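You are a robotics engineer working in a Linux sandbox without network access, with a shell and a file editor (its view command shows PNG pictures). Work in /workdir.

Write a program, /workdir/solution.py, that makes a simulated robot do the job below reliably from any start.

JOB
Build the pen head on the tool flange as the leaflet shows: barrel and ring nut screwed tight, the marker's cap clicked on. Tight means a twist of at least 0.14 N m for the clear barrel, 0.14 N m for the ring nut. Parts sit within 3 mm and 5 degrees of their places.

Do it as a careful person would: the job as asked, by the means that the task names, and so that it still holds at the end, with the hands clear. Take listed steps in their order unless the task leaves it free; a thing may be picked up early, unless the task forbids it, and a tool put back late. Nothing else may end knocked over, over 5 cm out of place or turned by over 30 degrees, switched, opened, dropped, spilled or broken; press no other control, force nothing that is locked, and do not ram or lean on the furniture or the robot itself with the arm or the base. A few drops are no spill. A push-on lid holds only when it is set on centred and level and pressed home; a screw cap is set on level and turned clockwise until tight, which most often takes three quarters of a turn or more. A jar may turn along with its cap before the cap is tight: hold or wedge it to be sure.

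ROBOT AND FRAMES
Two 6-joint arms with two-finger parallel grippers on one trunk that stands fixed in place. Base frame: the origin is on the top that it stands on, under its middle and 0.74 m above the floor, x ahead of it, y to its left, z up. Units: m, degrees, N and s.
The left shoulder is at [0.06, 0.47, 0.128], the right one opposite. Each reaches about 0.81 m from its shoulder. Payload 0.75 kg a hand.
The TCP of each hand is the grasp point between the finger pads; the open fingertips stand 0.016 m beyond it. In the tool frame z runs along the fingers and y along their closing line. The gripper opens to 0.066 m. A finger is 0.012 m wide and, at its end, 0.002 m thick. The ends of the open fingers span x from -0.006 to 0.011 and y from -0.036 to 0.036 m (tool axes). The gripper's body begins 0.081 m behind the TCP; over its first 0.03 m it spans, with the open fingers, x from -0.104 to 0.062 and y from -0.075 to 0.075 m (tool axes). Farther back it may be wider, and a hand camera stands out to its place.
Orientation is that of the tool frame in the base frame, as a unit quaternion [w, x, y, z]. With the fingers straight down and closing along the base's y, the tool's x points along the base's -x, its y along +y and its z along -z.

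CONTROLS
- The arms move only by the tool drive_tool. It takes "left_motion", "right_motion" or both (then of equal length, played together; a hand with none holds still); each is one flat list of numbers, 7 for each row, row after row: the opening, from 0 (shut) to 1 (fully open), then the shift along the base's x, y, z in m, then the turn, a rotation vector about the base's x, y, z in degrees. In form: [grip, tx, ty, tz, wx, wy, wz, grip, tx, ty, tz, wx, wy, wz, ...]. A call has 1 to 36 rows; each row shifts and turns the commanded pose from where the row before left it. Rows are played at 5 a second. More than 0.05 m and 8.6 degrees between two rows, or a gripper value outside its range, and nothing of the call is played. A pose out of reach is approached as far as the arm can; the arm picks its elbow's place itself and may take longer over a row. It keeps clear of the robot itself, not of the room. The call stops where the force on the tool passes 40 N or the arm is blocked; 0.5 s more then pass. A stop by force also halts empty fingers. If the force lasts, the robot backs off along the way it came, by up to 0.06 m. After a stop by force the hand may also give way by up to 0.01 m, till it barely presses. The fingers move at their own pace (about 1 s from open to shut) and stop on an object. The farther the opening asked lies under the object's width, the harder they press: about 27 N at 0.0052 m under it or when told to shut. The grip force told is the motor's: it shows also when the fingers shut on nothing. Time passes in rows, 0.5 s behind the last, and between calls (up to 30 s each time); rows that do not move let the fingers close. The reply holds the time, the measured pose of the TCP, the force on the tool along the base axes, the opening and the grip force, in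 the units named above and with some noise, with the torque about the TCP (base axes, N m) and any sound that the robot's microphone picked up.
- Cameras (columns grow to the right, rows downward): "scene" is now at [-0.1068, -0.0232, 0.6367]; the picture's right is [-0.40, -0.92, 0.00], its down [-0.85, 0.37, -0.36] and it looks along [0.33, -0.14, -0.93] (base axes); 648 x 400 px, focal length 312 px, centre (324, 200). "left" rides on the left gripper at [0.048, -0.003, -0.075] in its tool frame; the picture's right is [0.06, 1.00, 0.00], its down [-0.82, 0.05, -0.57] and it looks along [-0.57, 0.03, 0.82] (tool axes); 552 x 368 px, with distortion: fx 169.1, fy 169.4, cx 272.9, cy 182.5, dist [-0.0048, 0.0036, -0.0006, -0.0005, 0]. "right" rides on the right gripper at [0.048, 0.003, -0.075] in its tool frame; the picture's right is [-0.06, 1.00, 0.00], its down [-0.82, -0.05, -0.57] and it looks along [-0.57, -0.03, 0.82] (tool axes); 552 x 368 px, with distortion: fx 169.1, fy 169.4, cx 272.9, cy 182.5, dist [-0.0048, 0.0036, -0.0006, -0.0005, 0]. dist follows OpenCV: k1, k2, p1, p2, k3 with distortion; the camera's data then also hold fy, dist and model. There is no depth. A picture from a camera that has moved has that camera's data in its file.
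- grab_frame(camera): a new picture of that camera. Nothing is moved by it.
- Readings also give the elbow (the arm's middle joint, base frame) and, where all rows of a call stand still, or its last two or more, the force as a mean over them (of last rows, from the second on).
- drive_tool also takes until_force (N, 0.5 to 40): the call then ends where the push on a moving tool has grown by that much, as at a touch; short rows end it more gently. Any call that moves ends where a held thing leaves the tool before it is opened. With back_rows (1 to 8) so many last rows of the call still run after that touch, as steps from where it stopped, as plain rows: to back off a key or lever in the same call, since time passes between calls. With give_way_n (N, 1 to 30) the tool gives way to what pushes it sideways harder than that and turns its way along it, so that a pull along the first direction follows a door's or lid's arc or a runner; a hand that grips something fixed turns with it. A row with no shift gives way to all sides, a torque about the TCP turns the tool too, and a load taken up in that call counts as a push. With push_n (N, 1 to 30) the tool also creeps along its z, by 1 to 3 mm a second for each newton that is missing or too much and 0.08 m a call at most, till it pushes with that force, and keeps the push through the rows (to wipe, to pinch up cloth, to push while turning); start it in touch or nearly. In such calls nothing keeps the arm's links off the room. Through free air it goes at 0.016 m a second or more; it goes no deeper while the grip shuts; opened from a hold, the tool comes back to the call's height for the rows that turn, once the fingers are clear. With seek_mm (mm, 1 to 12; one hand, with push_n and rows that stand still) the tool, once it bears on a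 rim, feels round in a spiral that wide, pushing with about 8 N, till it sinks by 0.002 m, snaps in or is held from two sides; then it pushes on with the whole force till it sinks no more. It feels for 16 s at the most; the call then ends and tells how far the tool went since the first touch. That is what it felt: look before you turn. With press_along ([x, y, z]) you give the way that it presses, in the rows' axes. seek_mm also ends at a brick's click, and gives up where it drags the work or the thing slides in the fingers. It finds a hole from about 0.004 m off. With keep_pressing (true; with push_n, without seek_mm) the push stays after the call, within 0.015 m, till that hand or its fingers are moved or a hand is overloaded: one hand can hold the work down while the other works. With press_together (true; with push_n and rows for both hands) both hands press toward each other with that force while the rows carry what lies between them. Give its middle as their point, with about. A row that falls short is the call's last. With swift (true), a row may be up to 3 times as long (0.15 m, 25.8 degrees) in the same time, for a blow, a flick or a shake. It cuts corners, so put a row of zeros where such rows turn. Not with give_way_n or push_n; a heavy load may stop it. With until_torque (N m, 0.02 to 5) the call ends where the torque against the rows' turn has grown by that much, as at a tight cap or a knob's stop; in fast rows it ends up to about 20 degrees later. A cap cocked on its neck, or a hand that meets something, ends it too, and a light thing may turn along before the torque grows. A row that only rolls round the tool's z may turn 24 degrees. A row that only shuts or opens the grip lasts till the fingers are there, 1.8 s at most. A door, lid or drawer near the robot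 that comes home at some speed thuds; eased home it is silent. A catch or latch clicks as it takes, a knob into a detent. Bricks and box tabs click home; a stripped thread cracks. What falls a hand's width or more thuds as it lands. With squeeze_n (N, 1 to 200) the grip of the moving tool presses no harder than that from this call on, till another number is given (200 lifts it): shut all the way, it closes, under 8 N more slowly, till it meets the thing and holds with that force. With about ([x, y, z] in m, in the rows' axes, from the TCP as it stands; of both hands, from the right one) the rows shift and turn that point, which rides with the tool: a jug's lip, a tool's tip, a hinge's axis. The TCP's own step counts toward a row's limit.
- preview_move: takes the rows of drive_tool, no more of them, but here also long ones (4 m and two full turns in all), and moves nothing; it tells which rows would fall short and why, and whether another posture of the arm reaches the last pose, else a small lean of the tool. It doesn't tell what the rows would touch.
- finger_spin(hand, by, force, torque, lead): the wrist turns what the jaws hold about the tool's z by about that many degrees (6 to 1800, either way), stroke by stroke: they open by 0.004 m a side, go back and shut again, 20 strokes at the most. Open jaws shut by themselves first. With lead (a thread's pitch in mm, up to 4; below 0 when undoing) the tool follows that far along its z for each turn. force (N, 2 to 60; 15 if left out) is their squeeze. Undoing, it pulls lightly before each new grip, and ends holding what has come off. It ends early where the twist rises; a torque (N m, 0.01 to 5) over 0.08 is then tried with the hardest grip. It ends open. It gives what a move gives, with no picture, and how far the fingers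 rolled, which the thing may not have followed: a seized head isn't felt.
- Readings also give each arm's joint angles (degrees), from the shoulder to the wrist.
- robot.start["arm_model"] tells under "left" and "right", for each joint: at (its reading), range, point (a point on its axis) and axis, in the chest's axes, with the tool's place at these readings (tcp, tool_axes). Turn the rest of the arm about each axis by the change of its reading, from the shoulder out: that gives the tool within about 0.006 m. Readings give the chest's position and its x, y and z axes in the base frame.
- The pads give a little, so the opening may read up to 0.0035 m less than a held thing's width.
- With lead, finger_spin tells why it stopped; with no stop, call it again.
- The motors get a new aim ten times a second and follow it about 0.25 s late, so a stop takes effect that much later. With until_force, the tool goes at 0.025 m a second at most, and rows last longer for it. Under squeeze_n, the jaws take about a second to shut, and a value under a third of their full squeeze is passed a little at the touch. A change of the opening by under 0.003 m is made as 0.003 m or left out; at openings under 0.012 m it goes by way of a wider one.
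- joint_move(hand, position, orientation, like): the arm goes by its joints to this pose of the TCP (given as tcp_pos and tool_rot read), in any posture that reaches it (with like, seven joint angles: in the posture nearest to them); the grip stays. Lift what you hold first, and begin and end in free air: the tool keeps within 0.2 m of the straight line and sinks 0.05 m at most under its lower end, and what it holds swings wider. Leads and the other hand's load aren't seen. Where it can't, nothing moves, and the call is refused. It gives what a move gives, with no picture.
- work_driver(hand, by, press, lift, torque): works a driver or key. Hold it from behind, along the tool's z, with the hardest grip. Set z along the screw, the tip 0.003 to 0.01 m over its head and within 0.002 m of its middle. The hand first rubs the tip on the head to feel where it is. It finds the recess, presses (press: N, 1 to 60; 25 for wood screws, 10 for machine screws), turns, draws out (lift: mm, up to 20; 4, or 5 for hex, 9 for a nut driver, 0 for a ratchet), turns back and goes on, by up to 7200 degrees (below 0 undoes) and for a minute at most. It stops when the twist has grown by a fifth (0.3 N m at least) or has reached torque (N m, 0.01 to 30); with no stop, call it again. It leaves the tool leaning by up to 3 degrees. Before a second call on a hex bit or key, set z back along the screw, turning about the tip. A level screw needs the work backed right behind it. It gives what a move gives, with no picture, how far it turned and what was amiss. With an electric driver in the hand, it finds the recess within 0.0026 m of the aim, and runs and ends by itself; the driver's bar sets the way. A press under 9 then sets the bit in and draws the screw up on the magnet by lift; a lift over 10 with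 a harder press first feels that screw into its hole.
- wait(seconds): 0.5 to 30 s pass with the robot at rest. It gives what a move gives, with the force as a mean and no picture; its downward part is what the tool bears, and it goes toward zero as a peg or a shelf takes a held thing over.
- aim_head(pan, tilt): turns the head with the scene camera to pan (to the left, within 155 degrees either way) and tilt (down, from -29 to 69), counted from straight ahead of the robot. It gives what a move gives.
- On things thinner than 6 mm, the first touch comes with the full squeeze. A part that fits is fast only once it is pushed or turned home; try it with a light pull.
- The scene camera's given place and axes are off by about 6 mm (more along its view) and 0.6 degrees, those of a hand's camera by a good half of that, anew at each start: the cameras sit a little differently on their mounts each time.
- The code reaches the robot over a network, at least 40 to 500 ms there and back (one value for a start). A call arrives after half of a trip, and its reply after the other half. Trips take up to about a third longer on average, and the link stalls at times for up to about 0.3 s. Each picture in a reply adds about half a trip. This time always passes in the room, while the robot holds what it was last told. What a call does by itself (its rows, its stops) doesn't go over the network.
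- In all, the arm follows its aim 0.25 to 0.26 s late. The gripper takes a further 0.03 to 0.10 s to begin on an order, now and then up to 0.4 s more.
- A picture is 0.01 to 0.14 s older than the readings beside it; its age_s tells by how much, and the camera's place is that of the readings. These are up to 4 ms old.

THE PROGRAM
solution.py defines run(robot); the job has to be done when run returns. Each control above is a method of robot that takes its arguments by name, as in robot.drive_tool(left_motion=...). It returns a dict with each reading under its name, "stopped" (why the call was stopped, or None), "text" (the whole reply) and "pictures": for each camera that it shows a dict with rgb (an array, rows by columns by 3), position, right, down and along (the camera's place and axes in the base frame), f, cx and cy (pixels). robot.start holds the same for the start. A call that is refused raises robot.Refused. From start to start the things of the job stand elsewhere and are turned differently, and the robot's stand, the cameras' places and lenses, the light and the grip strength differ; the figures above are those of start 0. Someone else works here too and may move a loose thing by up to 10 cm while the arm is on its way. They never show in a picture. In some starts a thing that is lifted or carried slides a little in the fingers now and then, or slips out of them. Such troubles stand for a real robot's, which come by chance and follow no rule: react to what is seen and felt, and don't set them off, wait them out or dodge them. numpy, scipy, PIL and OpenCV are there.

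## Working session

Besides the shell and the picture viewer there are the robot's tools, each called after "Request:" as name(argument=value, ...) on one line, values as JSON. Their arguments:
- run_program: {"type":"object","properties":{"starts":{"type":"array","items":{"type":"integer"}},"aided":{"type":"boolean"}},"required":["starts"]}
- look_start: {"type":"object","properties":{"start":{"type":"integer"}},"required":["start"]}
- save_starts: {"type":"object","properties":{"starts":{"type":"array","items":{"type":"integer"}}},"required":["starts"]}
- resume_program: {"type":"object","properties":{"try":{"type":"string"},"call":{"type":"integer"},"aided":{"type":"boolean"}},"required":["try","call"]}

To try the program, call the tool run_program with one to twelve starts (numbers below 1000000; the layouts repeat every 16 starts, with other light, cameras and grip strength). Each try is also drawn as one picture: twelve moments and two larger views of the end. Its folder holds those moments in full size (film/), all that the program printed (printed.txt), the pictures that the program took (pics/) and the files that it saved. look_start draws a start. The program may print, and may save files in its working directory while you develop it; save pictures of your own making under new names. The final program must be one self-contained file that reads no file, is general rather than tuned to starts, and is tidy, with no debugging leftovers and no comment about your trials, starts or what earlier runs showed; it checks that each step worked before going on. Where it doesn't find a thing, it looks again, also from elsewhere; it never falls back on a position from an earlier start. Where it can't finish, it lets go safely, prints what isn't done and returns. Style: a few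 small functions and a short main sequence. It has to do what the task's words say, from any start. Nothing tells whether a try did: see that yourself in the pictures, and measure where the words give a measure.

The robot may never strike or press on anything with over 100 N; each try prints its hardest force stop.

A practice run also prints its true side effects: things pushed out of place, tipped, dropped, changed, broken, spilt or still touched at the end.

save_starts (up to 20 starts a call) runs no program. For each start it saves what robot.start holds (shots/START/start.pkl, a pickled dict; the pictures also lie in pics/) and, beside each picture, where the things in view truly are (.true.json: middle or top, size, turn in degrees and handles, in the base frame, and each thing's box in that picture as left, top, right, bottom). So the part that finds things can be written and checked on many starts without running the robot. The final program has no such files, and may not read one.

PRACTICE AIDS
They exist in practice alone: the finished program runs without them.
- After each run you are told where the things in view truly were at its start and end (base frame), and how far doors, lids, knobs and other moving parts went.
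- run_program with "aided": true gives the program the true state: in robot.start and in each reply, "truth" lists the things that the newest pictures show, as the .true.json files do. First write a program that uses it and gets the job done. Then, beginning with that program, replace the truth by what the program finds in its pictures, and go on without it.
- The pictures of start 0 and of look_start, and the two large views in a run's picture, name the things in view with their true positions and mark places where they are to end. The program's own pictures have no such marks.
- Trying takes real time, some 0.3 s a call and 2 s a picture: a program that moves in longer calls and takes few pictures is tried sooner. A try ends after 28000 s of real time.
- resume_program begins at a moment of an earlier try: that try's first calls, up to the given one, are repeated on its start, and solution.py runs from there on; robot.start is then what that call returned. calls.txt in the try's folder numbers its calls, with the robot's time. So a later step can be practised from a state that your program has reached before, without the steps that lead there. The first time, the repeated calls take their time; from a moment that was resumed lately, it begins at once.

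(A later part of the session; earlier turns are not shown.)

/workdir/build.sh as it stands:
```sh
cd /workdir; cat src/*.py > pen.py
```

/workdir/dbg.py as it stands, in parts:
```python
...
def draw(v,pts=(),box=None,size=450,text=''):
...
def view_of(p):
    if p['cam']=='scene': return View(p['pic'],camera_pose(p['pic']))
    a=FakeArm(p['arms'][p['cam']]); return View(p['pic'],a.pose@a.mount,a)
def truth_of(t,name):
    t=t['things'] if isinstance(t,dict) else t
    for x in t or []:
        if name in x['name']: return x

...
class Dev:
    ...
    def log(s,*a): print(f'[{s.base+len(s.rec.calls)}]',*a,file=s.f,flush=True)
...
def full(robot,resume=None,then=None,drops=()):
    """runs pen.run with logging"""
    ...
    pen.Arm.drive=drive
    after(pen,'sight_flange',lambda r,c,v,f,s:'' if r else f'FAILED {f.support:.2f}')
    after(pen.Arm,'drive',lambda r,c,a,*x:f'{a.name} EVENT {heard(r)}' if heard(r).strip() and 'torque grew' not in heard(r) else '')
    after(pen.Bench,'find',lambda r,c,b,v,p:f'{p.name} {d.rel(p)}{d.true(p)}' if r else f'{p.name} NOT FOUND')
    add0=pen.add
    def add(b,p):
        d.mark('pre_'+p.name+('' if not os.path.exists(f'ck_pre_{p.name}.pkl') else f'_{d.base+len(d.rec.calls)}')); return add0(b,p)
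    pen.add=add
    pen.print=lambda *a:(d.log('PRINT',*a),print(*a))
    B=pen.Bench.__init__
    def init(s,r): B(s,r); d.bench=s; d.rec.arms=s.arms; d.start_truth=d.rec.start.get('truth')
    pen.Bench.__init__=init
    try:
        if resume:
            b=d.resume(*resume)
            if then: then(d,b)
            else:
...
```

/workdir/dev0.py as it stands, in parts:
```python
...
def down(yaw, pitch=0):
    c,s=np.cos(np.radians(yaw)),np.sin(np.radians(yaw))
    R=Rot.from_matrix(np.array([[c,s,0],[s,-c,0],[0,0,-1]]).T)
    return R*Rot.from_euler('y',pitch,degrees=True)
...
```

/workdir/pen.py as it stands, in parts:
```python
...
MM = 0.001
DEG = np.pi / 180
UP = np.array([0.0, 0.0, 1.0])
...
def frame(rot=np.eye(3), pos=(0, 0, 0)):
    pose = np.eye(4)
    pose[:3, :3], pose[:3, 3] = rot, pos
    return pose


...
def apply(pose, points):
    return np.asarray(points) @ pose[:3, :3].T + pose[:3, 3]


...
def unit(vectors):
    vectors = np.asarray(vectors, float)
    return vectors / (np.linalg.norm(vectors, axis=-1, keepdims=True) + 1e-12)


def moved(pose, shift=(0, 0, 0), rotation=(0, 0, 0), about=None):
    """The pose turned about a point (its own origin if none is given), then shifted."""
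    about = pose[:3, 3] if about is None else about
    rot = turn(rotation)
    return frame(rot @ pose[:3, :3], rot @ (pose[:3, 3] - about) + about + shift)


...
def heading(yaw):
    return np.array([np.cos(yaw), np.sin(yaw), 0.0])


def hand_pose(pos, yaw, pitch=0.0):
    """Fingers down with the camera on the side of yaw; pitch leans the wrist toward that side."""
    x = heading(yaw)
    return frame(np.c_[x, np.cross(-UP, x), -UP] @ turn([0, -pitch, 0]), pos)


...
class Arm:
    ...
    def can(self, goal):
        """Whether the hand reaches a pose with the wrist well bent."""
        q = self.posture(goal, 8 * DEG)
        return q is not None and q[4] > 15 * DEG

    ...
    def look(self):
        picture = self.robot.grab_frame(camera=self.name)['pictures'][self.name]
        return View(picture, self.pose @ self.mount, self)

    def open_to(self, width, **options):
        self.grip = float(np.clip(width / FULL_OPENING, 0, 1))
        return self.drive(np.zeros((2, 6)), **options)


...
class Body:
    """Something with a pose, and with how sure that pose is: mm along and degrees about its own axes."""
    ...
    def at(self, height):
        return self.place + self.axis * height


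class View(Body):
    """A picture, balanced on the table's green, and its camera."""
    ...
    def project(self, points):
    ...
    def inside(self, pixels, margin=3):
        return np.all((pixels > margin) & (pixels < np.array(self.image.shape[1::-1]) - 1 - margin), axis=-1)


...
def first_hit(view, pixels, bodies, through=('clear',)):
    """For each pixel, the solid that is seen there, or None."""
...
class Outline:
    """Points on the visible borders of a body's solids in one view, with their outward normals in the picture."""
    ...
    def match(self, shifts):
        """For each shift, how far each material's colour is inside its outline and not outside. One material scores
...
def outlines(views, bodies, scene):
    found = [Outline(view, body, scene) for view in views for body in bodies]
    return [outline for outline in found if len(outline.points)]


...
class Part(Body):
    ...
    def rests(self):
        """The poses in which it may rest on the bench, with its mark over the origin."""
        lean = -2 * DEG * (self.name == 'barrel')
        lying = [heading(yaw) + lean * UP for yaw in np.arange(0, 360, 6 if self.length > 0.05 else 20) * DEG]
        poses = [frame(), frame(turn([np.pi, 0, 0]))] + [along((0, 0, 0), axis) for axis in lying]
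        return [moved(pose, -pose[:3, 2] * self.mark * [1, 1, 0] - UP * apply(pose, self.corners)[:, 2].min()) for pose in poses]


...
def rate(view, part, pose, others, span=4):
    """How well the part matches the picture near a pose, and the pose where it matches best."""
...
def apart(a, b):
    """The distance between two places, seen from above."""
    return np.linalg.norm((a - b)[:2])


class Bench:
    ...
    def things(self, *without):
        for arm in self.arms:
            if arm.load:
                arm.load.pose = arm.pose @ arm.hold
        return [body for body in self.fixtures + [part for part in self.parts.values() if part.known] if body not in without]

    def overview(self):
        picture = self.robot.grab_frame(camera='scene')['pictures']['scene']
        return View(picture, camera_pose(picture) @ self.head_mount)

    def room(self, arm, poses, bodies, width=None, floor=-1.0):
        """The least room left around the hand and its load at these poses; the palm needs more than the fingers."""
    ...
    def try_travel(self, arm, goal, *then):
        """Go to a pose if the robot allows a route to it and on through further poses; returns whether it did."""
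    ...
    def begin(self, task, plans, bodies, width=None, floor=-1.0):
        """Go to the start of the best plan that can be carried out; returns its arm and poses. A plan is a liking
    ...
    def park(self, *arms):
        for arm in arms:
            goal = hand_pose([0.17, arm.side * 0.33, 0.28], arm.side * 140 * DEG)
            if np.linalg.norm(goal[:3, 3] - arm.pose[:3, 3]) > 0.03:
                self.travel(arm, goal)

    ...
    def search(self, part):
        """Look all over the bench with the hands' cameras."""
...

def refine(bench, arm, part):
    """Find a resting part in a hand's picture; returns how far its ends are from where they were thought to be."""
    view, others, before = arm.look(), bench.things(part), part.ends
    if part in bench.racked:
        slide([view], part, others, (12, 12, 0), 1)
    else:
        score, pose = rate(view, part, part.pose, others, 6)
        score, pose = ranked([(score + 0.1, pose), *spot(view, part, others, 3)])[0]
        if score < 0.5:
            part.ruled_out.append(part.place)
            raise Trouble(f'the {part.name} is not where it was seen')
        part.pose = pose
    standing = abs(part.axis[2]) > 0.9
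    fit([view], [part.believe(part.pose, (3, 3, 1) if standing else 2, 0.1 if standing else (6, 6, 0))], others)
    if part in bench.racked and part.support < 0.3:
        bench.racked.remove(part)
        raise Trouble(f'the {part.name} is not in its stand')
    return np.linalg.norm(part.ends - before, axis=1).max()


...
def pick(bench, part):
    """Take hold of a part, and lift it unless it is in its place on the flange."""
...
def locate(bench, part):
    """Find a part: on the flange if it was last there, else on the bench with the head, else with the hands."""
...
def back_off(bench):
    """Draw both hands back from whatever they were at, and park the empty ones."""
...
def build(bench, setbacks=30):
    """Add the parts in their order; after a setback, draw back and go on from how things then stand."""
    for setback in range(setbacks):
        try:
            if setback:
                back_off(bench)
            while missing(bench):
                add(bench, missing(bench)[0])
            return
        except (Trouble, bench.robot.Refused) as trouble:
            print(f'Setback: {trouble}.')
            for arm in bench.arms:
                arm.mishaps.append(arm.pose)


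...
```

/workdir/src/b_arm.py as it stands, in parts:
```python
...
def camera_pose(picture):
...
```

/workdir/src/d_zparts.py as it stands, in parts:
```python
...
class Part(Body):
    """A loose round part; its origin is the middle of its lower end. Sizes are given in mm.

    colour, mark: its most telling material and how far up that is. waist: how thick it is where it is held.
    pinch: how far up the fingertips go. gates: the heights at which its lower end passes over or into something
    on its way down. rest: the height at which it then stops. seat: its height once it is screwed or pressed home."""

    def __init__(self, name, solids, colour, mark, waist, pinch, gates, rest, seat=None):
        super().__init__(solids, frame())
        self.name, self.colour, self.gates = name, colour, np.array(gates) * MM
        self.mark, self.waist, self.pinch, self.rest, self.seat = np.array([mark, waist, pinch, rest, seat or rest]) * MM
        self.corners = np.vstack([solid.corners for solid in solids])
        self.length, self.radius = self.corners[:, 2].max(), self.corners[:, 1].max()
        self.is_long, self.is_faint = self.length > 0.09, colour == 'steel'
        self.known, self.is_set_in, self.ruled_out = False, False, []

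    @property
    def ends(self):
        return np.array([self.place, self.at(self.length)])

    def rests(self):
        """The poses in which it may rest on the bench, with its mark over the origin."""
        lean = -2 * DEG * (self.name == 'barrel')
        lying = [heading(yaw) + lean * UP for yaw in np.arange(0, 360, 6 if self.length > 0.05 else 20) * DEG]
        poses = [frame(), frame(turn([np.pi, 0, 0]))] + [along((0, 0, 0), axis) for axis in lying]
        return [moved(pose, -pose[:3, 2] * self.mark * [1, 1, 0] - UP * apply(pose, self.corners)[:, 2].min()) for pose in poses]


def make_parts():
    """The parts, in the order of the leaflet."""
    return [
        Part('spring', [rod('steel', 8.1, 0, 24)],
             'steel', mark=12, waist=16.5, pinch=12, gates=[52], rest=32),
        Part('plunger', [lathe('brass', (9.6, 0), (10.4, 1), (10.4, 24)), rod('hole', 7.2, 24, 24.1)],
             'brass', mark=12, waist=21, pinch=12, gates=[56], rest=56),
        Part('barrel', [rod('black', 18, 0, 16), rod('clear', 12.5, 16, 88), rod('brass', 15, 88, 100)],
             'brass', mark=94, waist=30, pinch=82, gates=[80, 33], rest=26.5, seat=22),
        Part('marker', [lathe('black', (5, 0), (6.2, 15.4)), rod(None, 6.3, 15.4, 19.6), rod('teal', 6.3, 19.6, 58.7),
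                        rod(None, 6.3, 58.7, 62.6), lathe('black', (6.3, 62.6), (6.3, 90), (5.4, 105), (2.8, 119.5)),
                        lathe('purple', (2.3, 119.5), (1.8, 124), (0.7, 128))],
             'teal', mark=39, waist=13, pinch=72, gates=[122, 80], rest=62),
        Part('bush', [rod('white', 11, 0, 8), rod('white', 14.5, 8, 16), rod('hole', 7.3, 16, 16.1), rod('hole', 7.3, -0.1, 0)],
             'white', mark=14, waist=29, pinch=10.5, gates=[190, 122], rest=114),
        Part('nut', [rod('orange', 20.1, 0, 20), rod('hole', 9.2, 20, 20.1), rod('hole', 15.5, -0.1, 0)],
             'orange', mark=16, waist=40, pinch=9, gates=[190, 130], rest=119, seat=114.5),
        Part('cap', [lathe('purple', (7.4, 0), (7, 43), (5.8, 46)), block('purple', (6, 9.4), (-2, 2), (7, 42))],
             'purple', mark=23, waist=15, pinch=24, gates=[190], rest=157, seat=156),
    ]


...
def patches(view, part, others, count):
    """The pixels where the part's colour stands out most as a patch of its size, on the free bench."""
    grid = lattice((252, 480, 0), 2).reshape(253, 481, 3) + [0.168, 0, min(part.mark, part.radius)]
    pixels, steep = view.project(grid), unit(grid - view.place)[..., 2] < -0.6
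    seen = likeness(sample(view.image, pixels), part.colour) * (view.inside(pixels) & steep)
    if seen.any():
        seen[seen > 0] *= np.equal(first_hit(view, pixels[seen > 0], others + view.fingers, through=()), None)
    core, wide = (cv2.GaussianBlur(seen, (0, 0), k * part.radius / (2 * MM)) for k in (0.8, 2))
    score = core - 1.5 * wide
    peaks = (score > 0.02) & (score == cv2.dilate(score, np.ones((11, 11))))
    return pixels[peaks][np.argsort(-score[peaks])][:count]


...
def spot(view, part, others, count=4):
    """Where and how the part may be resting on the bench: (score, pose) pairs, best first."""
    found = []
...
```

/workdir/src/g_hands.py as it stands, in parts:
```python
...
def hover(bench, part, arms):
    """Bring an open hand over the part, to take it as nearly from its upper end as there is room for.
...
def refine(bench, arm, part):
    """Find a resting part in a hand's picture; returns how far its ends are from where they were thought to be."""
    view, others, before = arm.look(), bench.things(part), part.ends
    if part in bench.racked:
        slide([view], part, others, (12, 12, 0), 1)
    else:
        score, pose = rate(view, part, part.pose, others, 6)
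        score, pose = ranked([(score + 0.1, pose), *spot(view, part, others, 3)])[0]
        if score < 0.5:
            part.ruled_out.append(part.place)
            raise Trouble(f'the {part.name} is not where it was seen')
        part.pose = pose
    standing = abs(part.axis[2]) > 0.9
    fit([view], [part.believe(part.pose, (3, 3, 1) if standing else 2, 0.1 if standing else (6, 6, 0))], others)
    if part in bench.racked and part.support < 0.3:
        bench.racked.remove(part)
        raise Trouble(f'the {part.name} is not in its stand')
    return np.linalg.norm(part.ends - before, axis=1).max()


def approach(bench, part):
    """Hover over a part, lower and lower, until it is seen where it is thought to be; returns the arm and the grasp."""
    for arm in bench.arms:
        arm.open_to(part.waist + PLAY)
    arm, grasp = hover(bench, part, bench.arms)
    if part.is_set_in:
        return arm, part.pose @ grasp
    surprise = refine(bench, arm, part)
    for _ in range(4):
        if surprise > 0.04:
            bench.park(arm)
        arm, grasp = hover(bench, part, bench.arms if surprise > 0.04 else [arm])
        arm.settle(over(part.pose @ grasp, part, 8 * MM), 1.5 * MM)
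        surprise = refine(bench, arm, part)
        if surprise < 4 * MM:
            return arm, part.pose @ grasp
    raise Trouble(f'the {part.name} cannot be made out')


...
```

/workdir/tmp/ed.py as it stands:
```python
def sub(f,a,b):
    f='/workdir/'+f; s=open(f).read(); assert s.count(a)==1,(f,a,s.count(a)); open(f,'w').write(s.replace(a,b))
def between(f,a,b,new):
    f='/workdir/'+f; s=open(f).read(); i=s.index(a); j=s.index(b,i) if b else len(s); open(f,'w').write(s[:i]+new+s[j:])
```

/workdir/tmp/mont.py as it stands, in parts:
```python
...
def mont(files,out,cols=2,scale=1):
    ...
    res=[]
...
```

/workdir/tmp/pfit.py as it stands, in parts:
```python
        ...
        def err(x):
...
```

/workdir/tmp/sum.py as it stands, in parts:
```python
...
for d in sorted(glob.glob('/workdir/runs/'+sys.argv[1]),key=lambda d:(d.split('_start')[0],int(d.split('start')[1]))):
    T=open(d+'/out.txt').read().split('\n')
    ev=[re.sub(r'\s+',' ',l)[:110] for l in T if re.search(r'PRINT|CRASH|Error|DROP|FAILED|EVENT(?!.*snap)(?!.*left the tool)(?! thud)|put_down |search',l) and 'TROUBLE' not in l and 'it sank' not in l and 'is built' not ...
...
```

View /workdir/tmp/m.png

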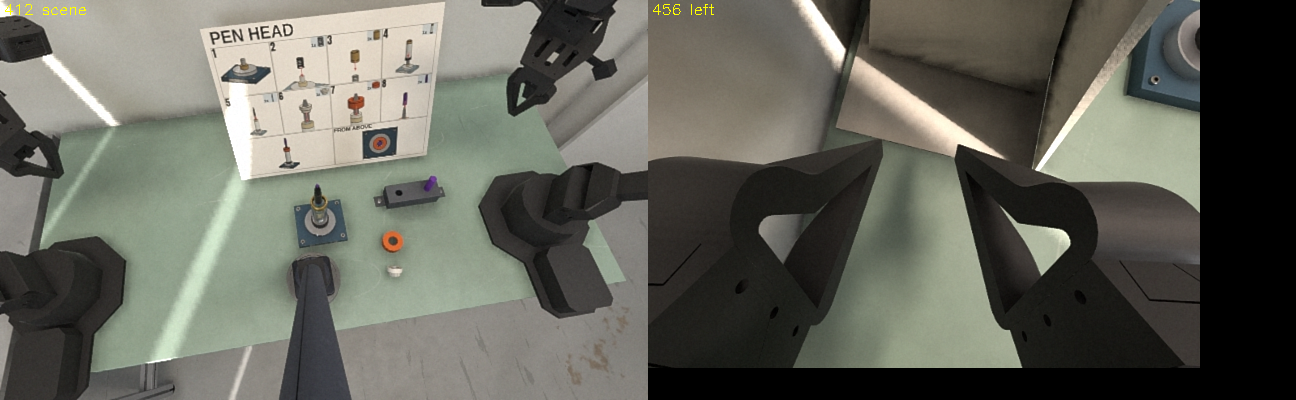

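```bash
cd /workdir; python3 - <<'E'
import sys; sys.path.insert(0,'tmp')
from ed import *
f='src/d_zparts.py'
sub(f,"""on its way down. rest: the height at which it then stops. seat: its height once it is screwed or pressed home.\"\"\"

    def __init__(self, name, solids, colour, mark, waist, pinch, gates, rest, seat=None):
        super().__init__(solids, frame())
        self.name, self.colour, self.gates = name, colour, np.array(gates) * MM
""","""on its way down. rest: the height at which it then stops. seat: its height once it is screwed or pressed home.
    slopes: the degrees by which its axis may rise when it lies on its side.\"\"\"

    def __init__(self, name, solids, colour, mark, waist, pinch, gates, rest, seat=None, slopes=(0,)):
        super().__init__(solids, frame())
        self.name, self.colour, self.gates, self.slopes = name, colour, np.array(gates) * MM, np.array(slopes) * DEG
""")
sub(f,"""        lean = -2 * DEG * (self.name == 'barrel')
        lying = [heading(yaw) + lean * UP for yaw in np.arange(0, 360, 6 if self.length > 0.05 else 20) * DEG]
""","""        yaws = np.arange(0, 360, 6 if self.is_long else 15) * DEG
        lying = [heading(yaw) + np.tan(slope) * UP for yaw in yaws for slope in self.slopes]
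""")
sub(f,"rest=26.5, seat=22),","rest=26.5, seat=22, slopes=[-2]),")
sub(f,"gates=[190, 122], rest=114),","gates=[190, 122], rest=114, slopes=[0, 25]),")
sub(f,"""    if seen.any():
        seen[seen > 0] *= np.equal(first_hit(view, pixels[seen > 0], others + view.fingers, through=()), None)
""","""    taken = np.zeros(seen.shape, np.uint8)
    if seen.any():
        taken[seen > 0] = np.not_equal(first_hit(view, pixels[seen > 0], others + view.fingers, through=()), None)
    seen[cv2.dilate(taken, np.ones((7, 7))) > 0] = 0
""")
f='src/g_hands.py'
sub(f,"""    arm, grasp = hover(bench, part, bench.arms)
    if part.is_set_in:
""","""    part.ruled_out.append(part.place)
    arm, grasp = hover(bench, part, bench.arms)
    part.ruled_out.pop()
    if part.is_set_in:
""")
E
sh build.sh; cat tmp/t16.py; cat > tmp/fd.py <<'E'
import sys; sys.path.insert(0,'/workdir')
from dbg import *
# fd.py RUNGLOB [part]: replay the head-camera finder on pictures where a loose part is not upright
def load(d):
    L=pickle.load(open(d+'/log.pkl','rb')); cks=sorted((pickle.load(open(f,'rb'))[1][0],f) for f in glob.glob(d+'/ck_pre_*.pkl'))
    return L,cks
def bench_at(cks,call):
    b=pickle.load(open([f for c,f in cks if c<=call][-1],'rb'))[0]
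    for p in pen.make_parts():
        q=b.parts[p.name]; q.__dict__.update({k:v for k,v in p.__dict__.items() if k not in('pose','prior','known','doubt','is_set_in')})
    return b
def T(t,name): return truth_of(t,'ink' if name=='marker' else name)
if __name__=='__main__':
  ims=[]
  for d in sorted(glob.glob('/workdir/runs/'+sys.argv[1])):
    L,cks=load(d); done=set()
    for p in L['pics']:
        if p['cam']!='scene' or not cks or p['call']<cks[0][0]: continue
        b=bench_at(cks,p['call']); v=View(p['pic'],camera_pose(p['pic'])@b.head_mount)
        for part in b.parts.values():
            t=T(p['truth'],part.name)
            if not t or part in b.built or (sys.argv[2:] and part.name not in sys.argv[2:]): continue
            t0=T(L['start_truth'],part.name); key=(part.name,*np.round(t['centre'],2))
            if key in done or (t0 and t0['centre']==t['centre']) or t['tilt']<5: continue
            done.add(key); c=np.array(t['centre'])
            R=spot(v,part,b.things(part),8); err=[np.linalg.norm(apply(q,UP*part.length/2)-c)*1000 for s,q in R]
            good=[i for i,e in enumerate(err) if e<12]; bad=[s for (s,q),e in zip(R,err) if e>=12]
            msg=f"{d[-11:]} {p['call']} {part.name} {(c*1000).round()} t{t['tilt']} y{t['yaw']:.0f}: "
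            if good: s,q=R[good[0]]; msg+=f"rank{good[0]} s{s:.2f} e{err[good[0]]:.0f} t{np.degrees(np.arccos(np.clip(q[2,2],-1,1))):.0f} h{np.degrees(np.arctan2(q[1,2],q[0,2])):.0f}"
            else: msg+='MISS'
            print(msg,f'false {max(bad,default=0):.2f}')
            px=v.project(c); ims.append(draw(v,[v.project(o.world) for o in outlines([v],[Body(part.solids,q)],[])] if good and 0 else [],box=(*px,22+part.length*150),size=160,text=f"{len(ims)} {part.name} {t['tilt']}"))
  if ims: mont(ims,'/workdir/tmp/m.png',8)
E
python3 tmp/fd.py '02[67]*'
```

```text
from pfit import *
import json,time
for s in map(int,sys.argv[1:]):
    t0=time.time()
    st=pickle.load(open(f'../shots/{s}/start.pkl','rb')); p=st['pictures']['scene']; v=View(p,camera_pose(p))
    T=json.load(open(f'../shots/{s}/pics/000_scene.true.json')); tr=Body(TRUNK,frame())
    fl=find_fixture(v,FLANGE,(0.14,0,0),(100,160,0),[tr]); sd=find_fixture(v,STAND,(0.14,-0.2,0),(100,120,0),[tr,fl]); lf=find_fixture(v,LEAFLET,(0.25,0,0),(90,150,0),[tr,fl,sd])
    c=np.array(truth_of(T,'ink')['centre']); off=fl.place-[0.12,c[1]+0.17,0]; t=truth_of(T,'leaflet')
    out=f"{s} fl{fl.support:.2f} sd{sd.support:.2f}{((sd.place-off-c)[:2]*1000).round()} lf{lf.support:.2f}"+(f"{((lf.place-off-t['centre'])[:2]*1000).round()}" if t else '')
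    parts={p.name:p for p in make_parts()}; known=[tr,fl,sd,lf]
    for n in('nut','barrel','plunger','bush','spring'):
        P=parts[n]; F=spot(v,P,known); t=truth_of(T,n)
        if not F: out+=f' {n} NONE'; continue
        P.pose=F[0][1]; known.append(P); e=np.linalg.norm((P.at(P.length/2)-off-t['centre'])[:2])*1000
        out+=f" |{n[:3]} {F[0][0]:.2f}/{F[1][0] if F[1:] else 0:.2f} e{e:.0f}{'!!!' if e>15 else ''} z{P.axis[2]:.0f}"
    print(out,f'{time.time()-t0:.0f}s')
/026_start1 122 plunger [39. 58. 11.] t90 y116: rank0 s0.96 e8 t90 h-165 false 0.00
/026_start1 165 plunger [111. 256.  11.] t90 y91: rank0 s1.07 e11 t90 h180 false 0.00
/026_start1 199 plunger [108. 292.  11.] t90 y-43: MISS false 1.27
/026_start1 210 plunger [ 34. 257.  11.] t90 y-51: rank0 s1.18 e11 t90 h-150 false 0.00
/026_start1 382 plunger [160. 141.  10.] t90 y90: rank0 s1.37 e11 t90 h180 false 0.00
/026_start1 469 plunger [ 20. 163.  11.] t90 y78: MISS false 0.99
027_start11 412 bush [  -6. -157.   13.] t64 y-90: rank0 s0.68 e5 t65 h0 false 0.67
027_start14 190 barrel [ 95. 157.  17.] t92 y49: rank0 s1.49 e1 t92 h132 false 0.00
```

```bash
cd /workdir; python3 - <<'E'
import sys; sys.path.insert(0,'tmp')
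from ed import *
sub('tmp/fd.py',"c=np.array(t['centre'])\n","c=np.array(t['centre'])+b.flange.place-[0.1173,T(L['start_truth'],'marker')['centre'][1]+0.17,0]\n")
sub('dbg.py',"pen.print=lambda *a:(d.log('PRINT',*a),print(*a))","pen.print=lambda *a:(d.log('PRINT',*a),'Setback' in a[0] or print(*a))")
E
cat > solution.py <<'E'
import sys; sys.path[:0]=['/workdir','/workdir/tmp']
import dbg
def run(robot): dbg.full(robot, drops='spring plunger barrel marker bush nut cap'.split())
E
```

```text
(no output)
```

Request:
run_program(starts=[0,2,3,4,5,6], aided=true)

```text
start 0: the program ran to its end; ended at 1344 s after 995 calls; force stops 0; side effects: none; picture: runs/028_start0/film.png
truly, at the start (base frame, m): long spring middle [0.098, 0.143, 0.012], turned 157.0 degrees; brass plunger middle [-0.004, 0.174, 0.012], turned -79.0 degrees; purple ink marker middle [0.147, -0.2, 0.068], turned -90.0 degrees; guide bush middle [0.03, -0.221, 0.008], turned 104.0 degrees; clear barrel middle [0.185, -0.08, 0.017], turned -49.0 degrees; ring nut middle [0.013, -0.129, 0.01], turned 75.0 degrees; purple marker cap middle [0.148, -0.26, 0.057], turned -90.0 degrees
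truly, at the end (base frame, m): long spring middle [0.042, 0.023, 0.012], turned 70.0 degrees; brass plunger middle [-0.004, 0.174, 0.012], turned -79.0 degrees; purple ink marker middle [0.147, -0.2, 0.068], turned -90.0 degrees; guide bush middle [0.03, -0.221, 0.008], turned 104.0 degrees; clear barrel middle [0.185, -0.08, 0.017], turned -49.0 degrees; ring nut middle [0.013, -0.129, 0.01], turned 75.0 degrees; purple marker cap middle [0.148, -0.26, 0.057], turned -90.0 degrees; leaflet middle [0.342, -0.027, 0.133], turned -91.0 degrees
truly, parts that move: light switch rocker turns from -7 (shut) to 7 (open) degrees: 7 at the start, 7 to 7 on the way, 7 at the end
Not fitted: spring, plunger, barrel, marker, bush, nut, cap

start 2: the program ran to its end; ended at 1187 s after 944 calls; force stops 0; side effects: none; picture: runs/028_start2/film.png
truly, at the start (base frame, m): long spring middle [0.076, 0.318, 0.012], turned 145.0 degrees; brass plunger middle [0.147, 0.22, 0.012], turned -133.0 degrees; purple ink marker middle [0.147, -0.2, 0.068], turned -90.0 degrees; guide bush middle [0.068, -0.232, 0.008], turned -48.0 degrees; clear barrel middle [0.073, 0.184, 0.017], turned 60.0 degrees; ring nut middle [-0.007, -0.216, 0.01], turned -52.0 degrees; purple marker cap middle [0.148, -0.26, 0.057], turned -90.0 degrees; leaflet middle [0.31, -0.043, 0.133], turned -95.0 degrees
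truly, at the end (base frame, m): long spring middle [0.117, -0.03, 0.044], turned -143.0 degrees; brass plunger middle [0.117, -0.029, 0.068], turned -122.0 degrees; purple ink marker middle [0.198, -0.204, 0.066], turned -97.0 degrees; guide bush middle [0.068, -0.232, 0.008], turned -48.0 degrees; clear barrel middle [0.117, -0.03, 0.072], turned -15.0 degrees; ring nut middle [-0.007, -0.216, 0.01], turned -52.0 degrees; purple marker cap middle [0.148, -0.26, 0.057], turned -90.0 degrees; leaflet middle [0.31, -0.043, 0.133], turned -95.0 degrees
truly, parts that move: light switch rocker turns from -7 (shut) to 7 (open) degrees: 7 at the start, 7 to 7 on the way, 7 at the end
Not fitted: marker, bush, nut, cap

start 3: the program ran to its end; ended at 4690 s after 3750 calls; force stops 0; side effects: none; picture: runs/028_start3/film.png
truly, at the start (base frame, m): long spring middle [0.165, 0.144, 0.012], turned -50.0 degrees; brass plunger middle [0.074, 0.177, 0.012], turned -16.0 degrees; purple ink marker middle [0.147, -0.2, 0.068], turned -90.0 degrees; guide bush middle [0.16, -0.13, 0.008], turned -134.0 degrees; clear barrel middle [0.057, -0.162, 0.017], turned -147.0 degrees; ring nut middle [-0.033, -0.19, 0.01], turned 11.0 degrees; purple marker cap middle [0.148, -0.26, 0.057], turned -90.0 degrees; leaflet middle [0.338, -0.03, 0.133], turned -90.0 degrees
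truly, at the end (base frame, m): long spring middle [0.117, -0.03, 0.044], turned -7.0 degrees; brass plunger middle [0.117, -0.03, 0.068], turned 101.0 degrees; purple ink marker middle [0.117, -0.03, 0.126], turned -131.0 degrees; clear barrel middle [0.117, -0.03, 0.072], turned -96.0 degrees; ring nut middle [0.117, -0.03, 0.125], turned -53.0 degrees; purple marker cap middle [0.118, -0.03, 0.179], turned -90.0 degrees; leaflet middle [0.338, -0.03, 0.133], turned -90.0 degrees; light switch rocker middle [0.435, -0.63, 0.403], turned to 7.0 degrees (shut -7.0, open 7.0)
truly, parts that move: light switch rocker turns from -7 (shut) to 7 (open) degrees: 7 at the start, 7 to 7 on the way, 7 at the end
The pen head is built.

start 4: the program ran to its end; ended at 1657 s after 1024 calls; force stops 0; side effects: none; picture: runs/028_start4/film.png
truly, at the start (base frame, m): long spring middle [0.086, -0.136, 0.012], turned 104.0 degrees; brass plunger middle [0.139, 0.176, 0.012], turned 139.0 degrees; purple ink marker middle [0.147, -0.2, 0.068], turned -90.0 degrees; guide bush middle [0.062, -0.274, 0.008], turned -143.0 degrees; clear barrel middle [0.046, 0.136, 0.017], turned -32.0 degrees; ring nut middle [0.064, -0.189, 0.01], turned 105.0 degrees; purple marker cap middle [0.148, -0.26, 0.057], turned -90.0 degrees; leaflet middle [0.293, 0.011, 0.133], turned -85.0 degrees
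truly, at the end (base frame, m): long spring middle [-0.057, -0.116, 0.008], turned 89.0 degrees; brass plunger middle [0.139, 0.176, 0.012], turned 139.0 degrees; purple ink marker middle [0.147, -0.2, 0.068], turned -90.0 degrees; guide bush middle [0.062, -0.274, 0.008], turned -143.0 degrees; clear barrel middle [0.046, 0.136, 0.017], turned -32.0 degrees; ring nut middle [0.064, -0.189, 0.01], turned 105.0 degrees; purple marker cap middle [0.148, -0.26, 0.057], turned -90.0 degrees; leaflet middle [0.293, 0.011, 0.133], turned -85.0 degrees
truly, parts that move: light switch rocker turns from -7 (shut) to 7 (open) degrees: 7 at the start, 7 to 7 on the way, 7 at the end
Not fitted: spring, plunger, barrel, marker, bush, nut, cap

start 5: the program ran to its end; ended at 2038 s after 1758 calls; force stops 0; side effects: none; picture: runs/028_start5/film.png
truly, at the start (base frame, m): long spring middle [0.192, 0.109, 0.012], turned -17.0 degrees; brass plunger middle [0.039, 0.226, 0.012], turned 16.0 degrees; purple ink marker middle [0.147, -0.2, 0.068], turned -90.0 degrees; guide bush middle [0.198, -0.008, 0.008], turned -20.0 degrees; clear barrel middle [0.168, -0.094, 0.017], turned 17.0 degrees; ring nut middle [0.035, -0.188, 0.01], turned -69.0 degrees; purple marker cap middle [0.148, -0.26, 0.057], turned -90.0 degrees; leaflet middle [0.336, -0.04, 0.133], turned -91.0 degrees
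truly, at the end (base frame, m): long spring middle [0.117, -0.029, 0.044], turned -26.0 degrees; brass plunger middle [0.117, -0.031, 0.068], turned -113.0 degrees; purple ink marker middle [-0.006, 0.009, 0.007], turned 153.0 degrees; guide bush middle [0.198, -0.008, 0.008], turned -20.0 degrees; clear barrel middle [0.117, -0.03, 0.072], turned 116.0 degrees; ring nut middle [0.035, -0.188, 0.01], turned -69.0 degrees; purple marker cap middle [0.148, -0.26, 0.057], turned -90.0 degrees; leaflet middle [0.336, -0.04, 0.133], turned -91.0 degrees
truly, parts that move: light switch rocker turns from -7 (shut) to 7 (open) degrees: 7 at the start, 7 to 7 on the way, 7 at the end
Not fitted: marker, bush, nut, cap

start 6: the program ran to its end; ended at 845 s after 758 calls; force stops 0; side effects: none; picture: runs/028_start6/film.png
truly, at the start (base frame, m): long spring middle [0.054, 0.278, 0.012], turned 118.0 degrees; brass plunger middle [-0.056, 0.161, 0.012], turned 116.0 degrees; purple ink marker middle [0.147, -0.15, 0.068], turned -90.0 degrees; guide bush middle [0.013, -0.188, 0.008], turned -97.0 degrees; clear barrel middle [0.105, 0.093, 0.017], turned -8.0 degrees; ring nut middle [-0.014, -0.103, 0.01], turned -130.0 degrees; purple marker cap middle [0.148, -0.21, 0.057], turned -90.0 degrees; leaflet middle [0.312, -0.102, 0.133], turned -91.0 degrees
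truly, at the end (base frame, m): brass plunger middle [0.117, 0.019, 0.068], turned -156.0 degrees; purple ink marker middle [0.147, -0.15, 0.068], turned -90.0 degrees; guide bush middle [0.013, -0.188, 0.008], turned -97.0 degrees; clear barrel middle [0.103, 0.087, 0.016], turned -85.0 degrees; ring nut middle [-0.014, -0.103, 0.01], turned -130.0 degrees; purple marker cap middle [0.148, -0.21, 0.057], turned -90.0 degrees; leaflet middle [0.312, -0.102, 0.133], turned -91.0 degrees
truly, parts that move: light switch rocker turns from -7 (shut) to 7 (open) degrees: 7 at the start, 7 to 7 on the way, 7 at the end
Not fitted: barrel, marker, bush, nut, cap
```

```bash
cd /workdir; cat > tmp/ds.py <<'E'
import sys,glob,re,pickle,itertools; sys.path.insert(0,'/workdir')
import pen,dbg
# ds.py RUNGLOB : per drop, where it landed and what followed
short=lambda s:re.sub(r'the (spring|plunger|barrel|marker|bush|nut|cap) ?|the ','',s.replace('Setback: ','').rstrip('.'))[:26]
for d in sorted(glob.glob('/workdir/runs/'+sys.argv[1]),key=lambda d:(d.split('_start')[0],int(d.split('start')[1]))):
    T=open(d+'/out.txt').read().split('\n'); L=pickle.load(open(d+'/log.pkl','rb')); base=int(T[0][1:].split(']')[0]) if 'survey' not in T[0] else 0
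    print(d.split('/')[-1],'BUILT' if any('is built' in l for l in T) else 'FAILED',T[-2][:30],*[l[:90] for l in T if 'Error' in l or 'passed its limit' in l])
    ev=[]; cur=None
    def flush():
        if ev or cur: print('   ',cur or '',' '.join(f'{k}'+(f'x{n}' if n>1 else '')+';' for k,n in [(k,len(list(g))) for k,g in itertools.groupby(ev)][:int(sys.argv[2]) if sys.argv[2:] else 9]))
        ev.clear()
    for l in T:
        m=re.match(r'\[(\d+)\]',l)
        if not m: continue
        c=int(m[1]); s=re.search(r'Setback: the (\w+) slipped',l)
        if s:
            flush(); ts=[dbg.truth_of(x[2].get('truth'),'ink' if s[1]=='marker' else s[1]) for x in L['calls'][c-base:c-base+14]]; t=next((t for t in ts[::-1] if t),None)
            cur=f"@{c} {s[1]} "+(f"{[round(x*1000) for x in t['centre']]} t{t['tilt']}:" if t else '?:')
        elif 'Setback' in l: ev.append(short(l.split('PRINT ')[1]))
        elif re.search(r'\] (put_down|search|hand_over)',l): ev.append(l.split()[1][:3].upper())
    flush()
E
python3 tmp/ds.py '028*'; python3 tmp/fd.py '028*' | cut -c5-
```

```text
028_start0 FAILED [995] END real 808s cpu 326s
    @60 spring [42, 23, 12] t180: SEA; is nowhere to be seen; SEA; is nowhere to be seen; SEA; is nowhere to be seen; SEA; is nowhere to be seen; SEA;
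028_start2 FAILED [944] END real 564s cpu 111s
     HAN;
    @343 marker [198, -204, 66] t60: no room to take ; SEA; no room to take ; SEA; is nowhere to be seen; no room to take ; SEA; no room to take ; SEA;
028_start3 BUILT [3750] END real 2196s cpu 561s
    @116 plunger [33, 182, 12] t180: is not where it was seen; SEA; is not where it was seen; SEA; is not where it was seen; SEA; is nowhere to be seen; PUTx5; does not get upright;
    @1321 barrel [57, -160, 17] t92: HAN;
    @1625 bush [114, -137, 8] t180: fingers missed ; PUTx5; does not get upright; PUTx5; does not get upright; PUTx5; does not get upright; PUT; fingers missed x2;
    @3515 nut [-34, -191, 10] t0: 
028_start4 FAILED [1024] END real 879s cpu 332s
    @63 spring [-57, -116, 8] t90: SEA; is nowhere to be seen; SEA; is nowhere to be seen; SEA; is nowhere to be seen; SEA; is nowhere to be seen; SEA;
028_start5 FAILED [1758] END real 840s cpu 118s
    @132 plunger [-4, 158, 12] t180: PUTx2; HAN;
    @336 barrel [166, -99, 17] t92: HAN; right hand was stopped on ;
    @592 marker [-6, 9, 7] t90: SEA; is nowhere to be seen; SEA; is nowhere to be seen; SEA; is nowhere to be seen; SEA; is nowhere to be seen; SEA;
028_start6 FAILED [758] END real 456s cpu 117s
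    @111 plunger [130, 159, 12] t0: no room to take ; SEA; is nowhere to be seen; no room to take ; SEA; is nowhere to be seen; no room to take ; SEA; is nowhere to be seen;
_start0 74 spring [46. 25. 12.] t180 y70: MISS false 0.56
_start2 350 marker [ 204. -202.   66.] t60 y-97: MISS false 0.68
_start3 130 plunger [ 32. 185.  12.] t180 y-179: rank0 s0.93 e5 t90 h-120 false 0.00
_start3 253 plunger [118. 137.  12.] t180 y-101: rank0 s0.99 e4 t90 h-135 false 0.00
_start3 382 plunger [120. 138.  12.] t180 y118: rank0 s1.01 e5 t90 h-135 false 0.00
_start3 465 plunger [ 27. 138.  12.] t180 y57: rank0 s0.85 e4 t90 h-105 false 0.00
_start3 514 plunger [  68. -258.   10.] t90 y89: rank0 s0.85 e3 t90 h165 false 0.00
_start3 559 plunger [  63. -258.   10.] t90 y89: rank0 s0.89 e4 t90 h165 false 0.00
_start3 782 plunger [  18. -254.   11.] t90 y89: rank0 s0.91 e9 t90 h105 false 0.00
_start3 1337 barrel [  56. -157.   17.] t92 y-157: rank0 s1.31 e1 t92 h-150 false 0.00
_start3 1632 bush [ 113. -134.    8.] t180 y129: rank0 s1.48 e1 t0 h0 false 0.61
_start3 1707 bush [  68. -259.    8.] t180 y118: rank0 s1.45 e2 t0 h0 false 0.59
_start3 1759 bush [  20. -137.    8.] t180 y-75: rank0 s1.45 e1 t0 h0 false 0.66
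_start3 2181 bush [  19. -255.    8.] t180 y15: rank0 s1.39 e3 t0 h0 false 0.58
_start3 2479 bush [  71. -136.    8.] t180 y134: rank0 s1.51 e1 t0 h0 false 0.63
_start3 2889 bush [  71. -198.    8.] t180 y134: rank0 s1.36 e3 t0 h0 false 0.57
_start3 3363 bush [  18. -273.    8.] t180 y-172: rank0 s1.45 e2 t0 h0 false 0.66
_start4 78 spring [ -51. -116.    8.] t90 y89: rank1 s0.45 e4 t90 h-165 false 0.56
_start5 149 plunger [ -1. 160.  12.] t180 y173: rank0 s0.84 e3 t90 h-135 false 0.00
_start5 194 plunger [171. 262.  11.] t90 y-90: rank0 s1.07 e1 t90 h180 false 0.00
_start5 342 barrel [169. -97.  17.] t92 y10: rank0 s0.78 e3 t92 h18 false 0.00
_start5 613 marker [-3. 11.  7.] t90 y153: MISS false 0.00
_start6 124 barrel [101.  86.  16.] t92 y-85: rank0 s0.66 e3 t92 h0 false 0.06
```

View /workdir/tmp/m.png

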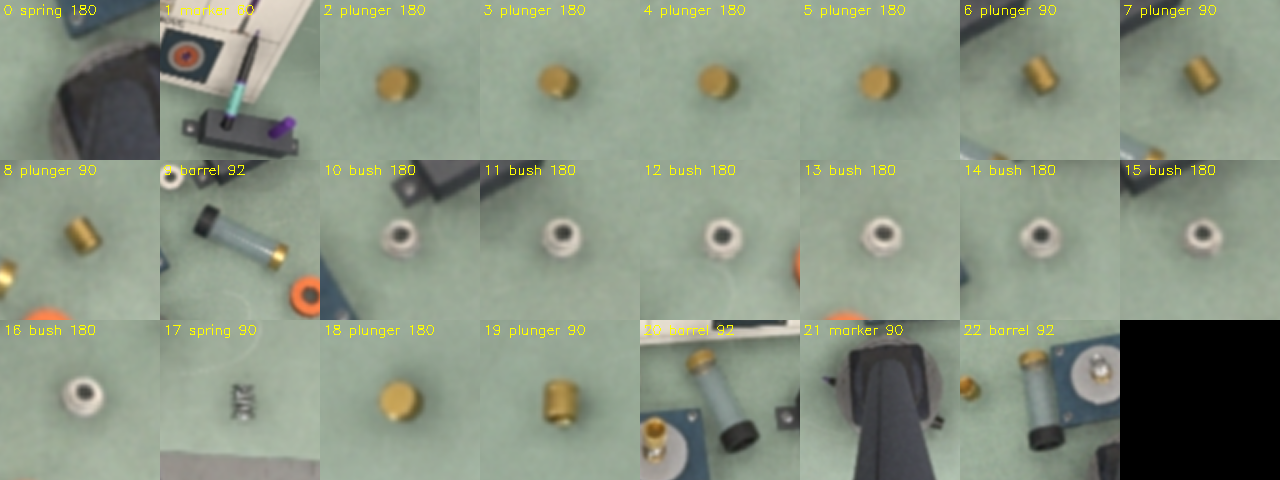

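```bash
cd /workdir; cat > tmp/mk.py <<'E'
import sys; sys.path.insert(0,'/workdir')
from dbg import *
from fd import T
# mk.py RUNGLOB : collect the hand views of resting parts, with truth, in tmp/rest.pkl
out=pickle.load(open('/workdir/tmp/rest.pkl','rb')) if os.path.exists('/workdir/tmp/rest.pkl') else {}
for d in sorted(glob.glob('/workdir/runs/'+sys.argv[1])):
    L=pickle.load(open(d+'/log.pkl','rb'))
    for sn in L['snaps']:
        if sn['fn']!='refine' or sn['pic']>=len(L['pics']): continue
        b,(arm,part)=pickle.loads(sn['state']); p=L['pics'][sn['pic']]
        t=T(p['truth'],part.name)
        if not t or part in b.racked: continue
        c=np.array(t['centre'])+b.flange.place-[0.1173,T(L['start_truth'],'marker')['centre'][1]+0.17,0]
        key=(d[-11:].strip('/'),part.name,*t['centre'],t['tilt']); e=out.setdefault(key,dict(name=part.name,centre=c,tilt=t['tilt'],yaw=t['yaw'],views={},others=[(x.name if hasattr(x,'name') else x.solids,x.pose) for x in b.things(part)]))
        if len(e['views'])<4: e['views'][sn['call']]=dict(pic=p['pic'],arms=p['arms'],cam=p['cam'])
pickle.dump(out,open('/workdir/tmp/rest.pkl','wb')); print(len(out))
E
cat > tmp/rf.py <<'E'
import sys; sys.path.insert(0,'/workdir')
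from dbg import *
D=pickle.load(open('/workdir/tmp/rest.pkl','rb'))
def cls(t): return 'U' if t<20 else 'D' if t>160 else 'L'
def tilt(q): return np.degrees(np.arccos(np.clip(q[2,2],-1,1)))
def setup(e):
    P={p.name:p for p in pen.make_parts()}
    return P[e['name']],[Body(P[s].solids if isinstance(s,str) else s,q) for s,q in e['others']],[view_of(v) for v in e['views'].values()]
if __name__=='__main__':
  ims=[]
  for k,e in D.items():
    if e['name'] not in sys.argv[1:] or e['tilt']<5: continue
    part,others,views=setup(e)
    for v in views[:2]:
        px=v.project(e['centre'])
        if not v.inside(px): continue
        best={}
        for r in part.rests():
            s,q=rate(v,part,moved(r,(e['centre']-apply(r,UP*part.length/2))*[1,1,0]),others,6); c=cls(tilt(q))
            if s>best.get(c,(-9,))[0]: best[c]=(s,q)
        q=best[cls(e['tilt'])][1]; B=Body(part.solids,q); O=Outline(v,B,[B,*others],through=())
        if len(ims)<32: ims.append(draw(v,[v.project(O.world)[::3]],box=(*px,np.abs(v.project(apply(q,part.corners))-px).max()+8),size=160,text=cls(e['tilt'])+' '+' '.join(f'{best[c][0]:.2f}' for c in 'UDL')))
  mont(ims,'/workdir/tmp/m.png',8); print(len(ims))
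E
cd tmp; python3 mk.py '02[678]*'; python3 rf.py plunger bush
```

```text
117
32
```

View /workdir/tmp/m.png

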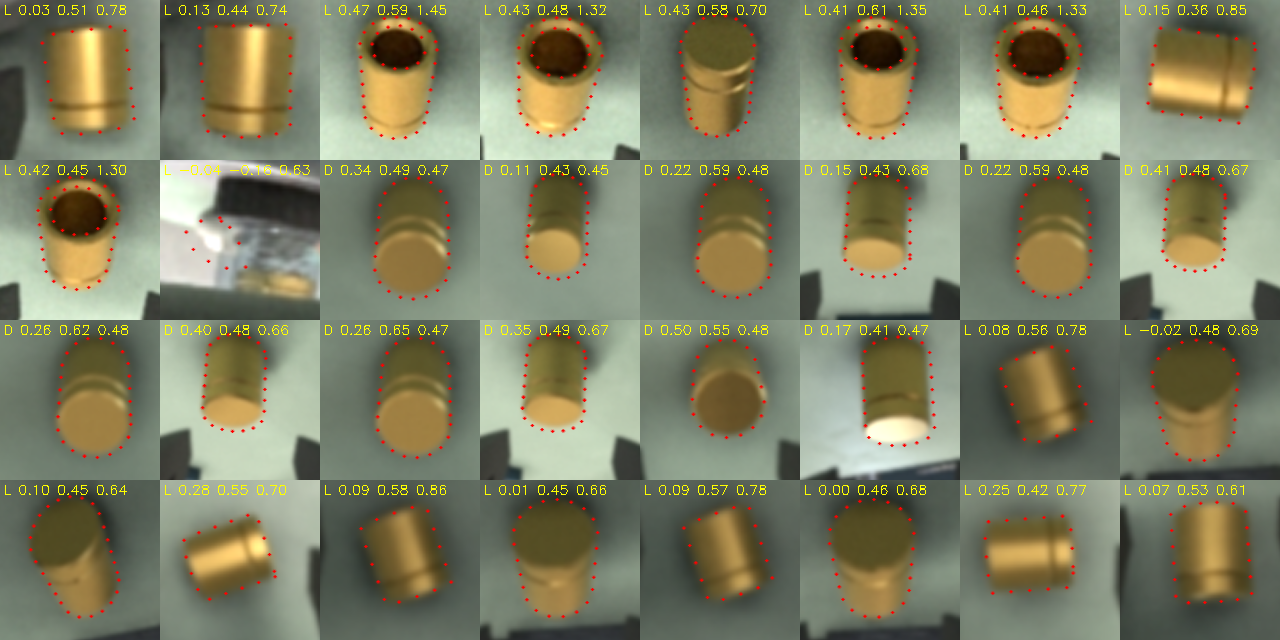

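```bash
cd /workdir; python3 - <<'E'
import sys; sys.path.insert(0,'tmp')
from ed import *
f='src/g_hands.py'
sub(f,"def refine(bench, arm, part):",'''def look_around(bench, part):
    """Pictures of a part from two sides, taken from a height that is safe however it rests."""
    views, arms, place = [], bench.arms, part.at(part.mark) * [1, 1, 0]
    for _ in range(2):
        plans = []
        for arm, yaw, pitch, rise in itertools.product(arms, np.arange(0, 360, 30) * DEG, (30, 15, 0), (0.04, 0.08, 0.14)):
            pose = hand_pose(place + heading(yaw) * rise / 2 + UP * (part.length + rise), yaw, pitch * DEG)
            novelty = sum(abs(np.cross(heading(yaw), unit((view.place - place) * [1, 1, 0]))[2]) for view in views)
            liking = 0.04 * novelty + 0.0005 * pitch - 0.2 * rise - 0.03 * apart(place, arm.shoulder)
            plans.append((liking, arm, [pose]))
        arm = bench.begin(f'look at the {part.name}', plans, bench.things(part))[0]
        views, arms = views + [arm.look()], [arm]
    return views


def refine(bench, arm, part):''')
E
sh build.sh; cat > solution.py <<'E'
import sys; sys.path[:0]=['/workdir','/workdir/tmp']
import dbg, pen, pickle, os, numpy as np
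from pen import *
from fd import T
def go(d,b):
    rng=np.random.default_rng(int(os.getcwd().split('start')[-1])+77); out=[]
    off=b.flange.place-[0.1173,T(d.start_truth,'marker')['centre'][1]+0.17,0]
    for name in rng.permutation(list(b.parts)):
        part=b.parts[name]
        try:
            pen.locate(b,part); arm=pen.pick(b,part)
            for _ in range(30):
                near=rng.random()<0.35
                xy=b.flange.place[:2]+rng.uniform(-0.06,0.06,2) if near else [rng.uniform(0.03,0.17),arm.side*rng.uniform(0.1,0.28)]
                g=hand_pose([*xy,rng.uniform(0.08,0.2)+(0.06 if name=='marker' else 0)],rng.uniform(0,2*np.pi),rng.uniform(-45,45)*DEG)
                if arm.can(g) and b.room(arm,[g],b.things(part),floor=0.02)>0.01 and b.try_travel(arm,g): break
            arm.load=None; part.known=False; arm.open_to(0.066); b.park(arm); b.robot.wait(seconds=2)
            v=b.overview(); sp=len(d.rec.pics)-1; t=T(d.rec.truth,name)
            if not t or t['centre'][2]<0: d.log('LOST',name); b.built.append(part); continue
            c=np.array(t['centre'])+off; part.pose=frame(pos=c*[1,1,0]+np.r_[rng.normal(0,0.004,2),0])
            for a in b.arms: a.open_to(0.066)
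            pen.look_around(b,part); t=T(d.rec.truth,name) or t
            out.append(dict(name=name,centre=np.array(t['centre'])+off,tilt=t['tilt'],yaw=t['yaw'],guess=part.pose,scene=d.rec.pics[sp],mount=b.head_mount,views={i:d.rec.pics[i] for i in(-2,-1)},others=[(x.name if hasattr(x,'name') else x.solids,x.pose) for x in b.things(part)]))
            d.log('SAMPLE',name,t['centre'],t['tilt']); pickle.dump(out,open('samples.pkl','wb'))
            part.pose=frame(pos=c*[1,1,0]); part.known=not part.is_long; b.built.append(part)
        except Trouble as e:
            d.log('PRINT',e)
            for a in b.arms: a.load=None
            try: pen.back_off(b)
            except Trouble: pass
def run(robot): dbg.full(robot, then=go)
E
cp solution.py tmp/collect.py
```

```text
(no output)
```

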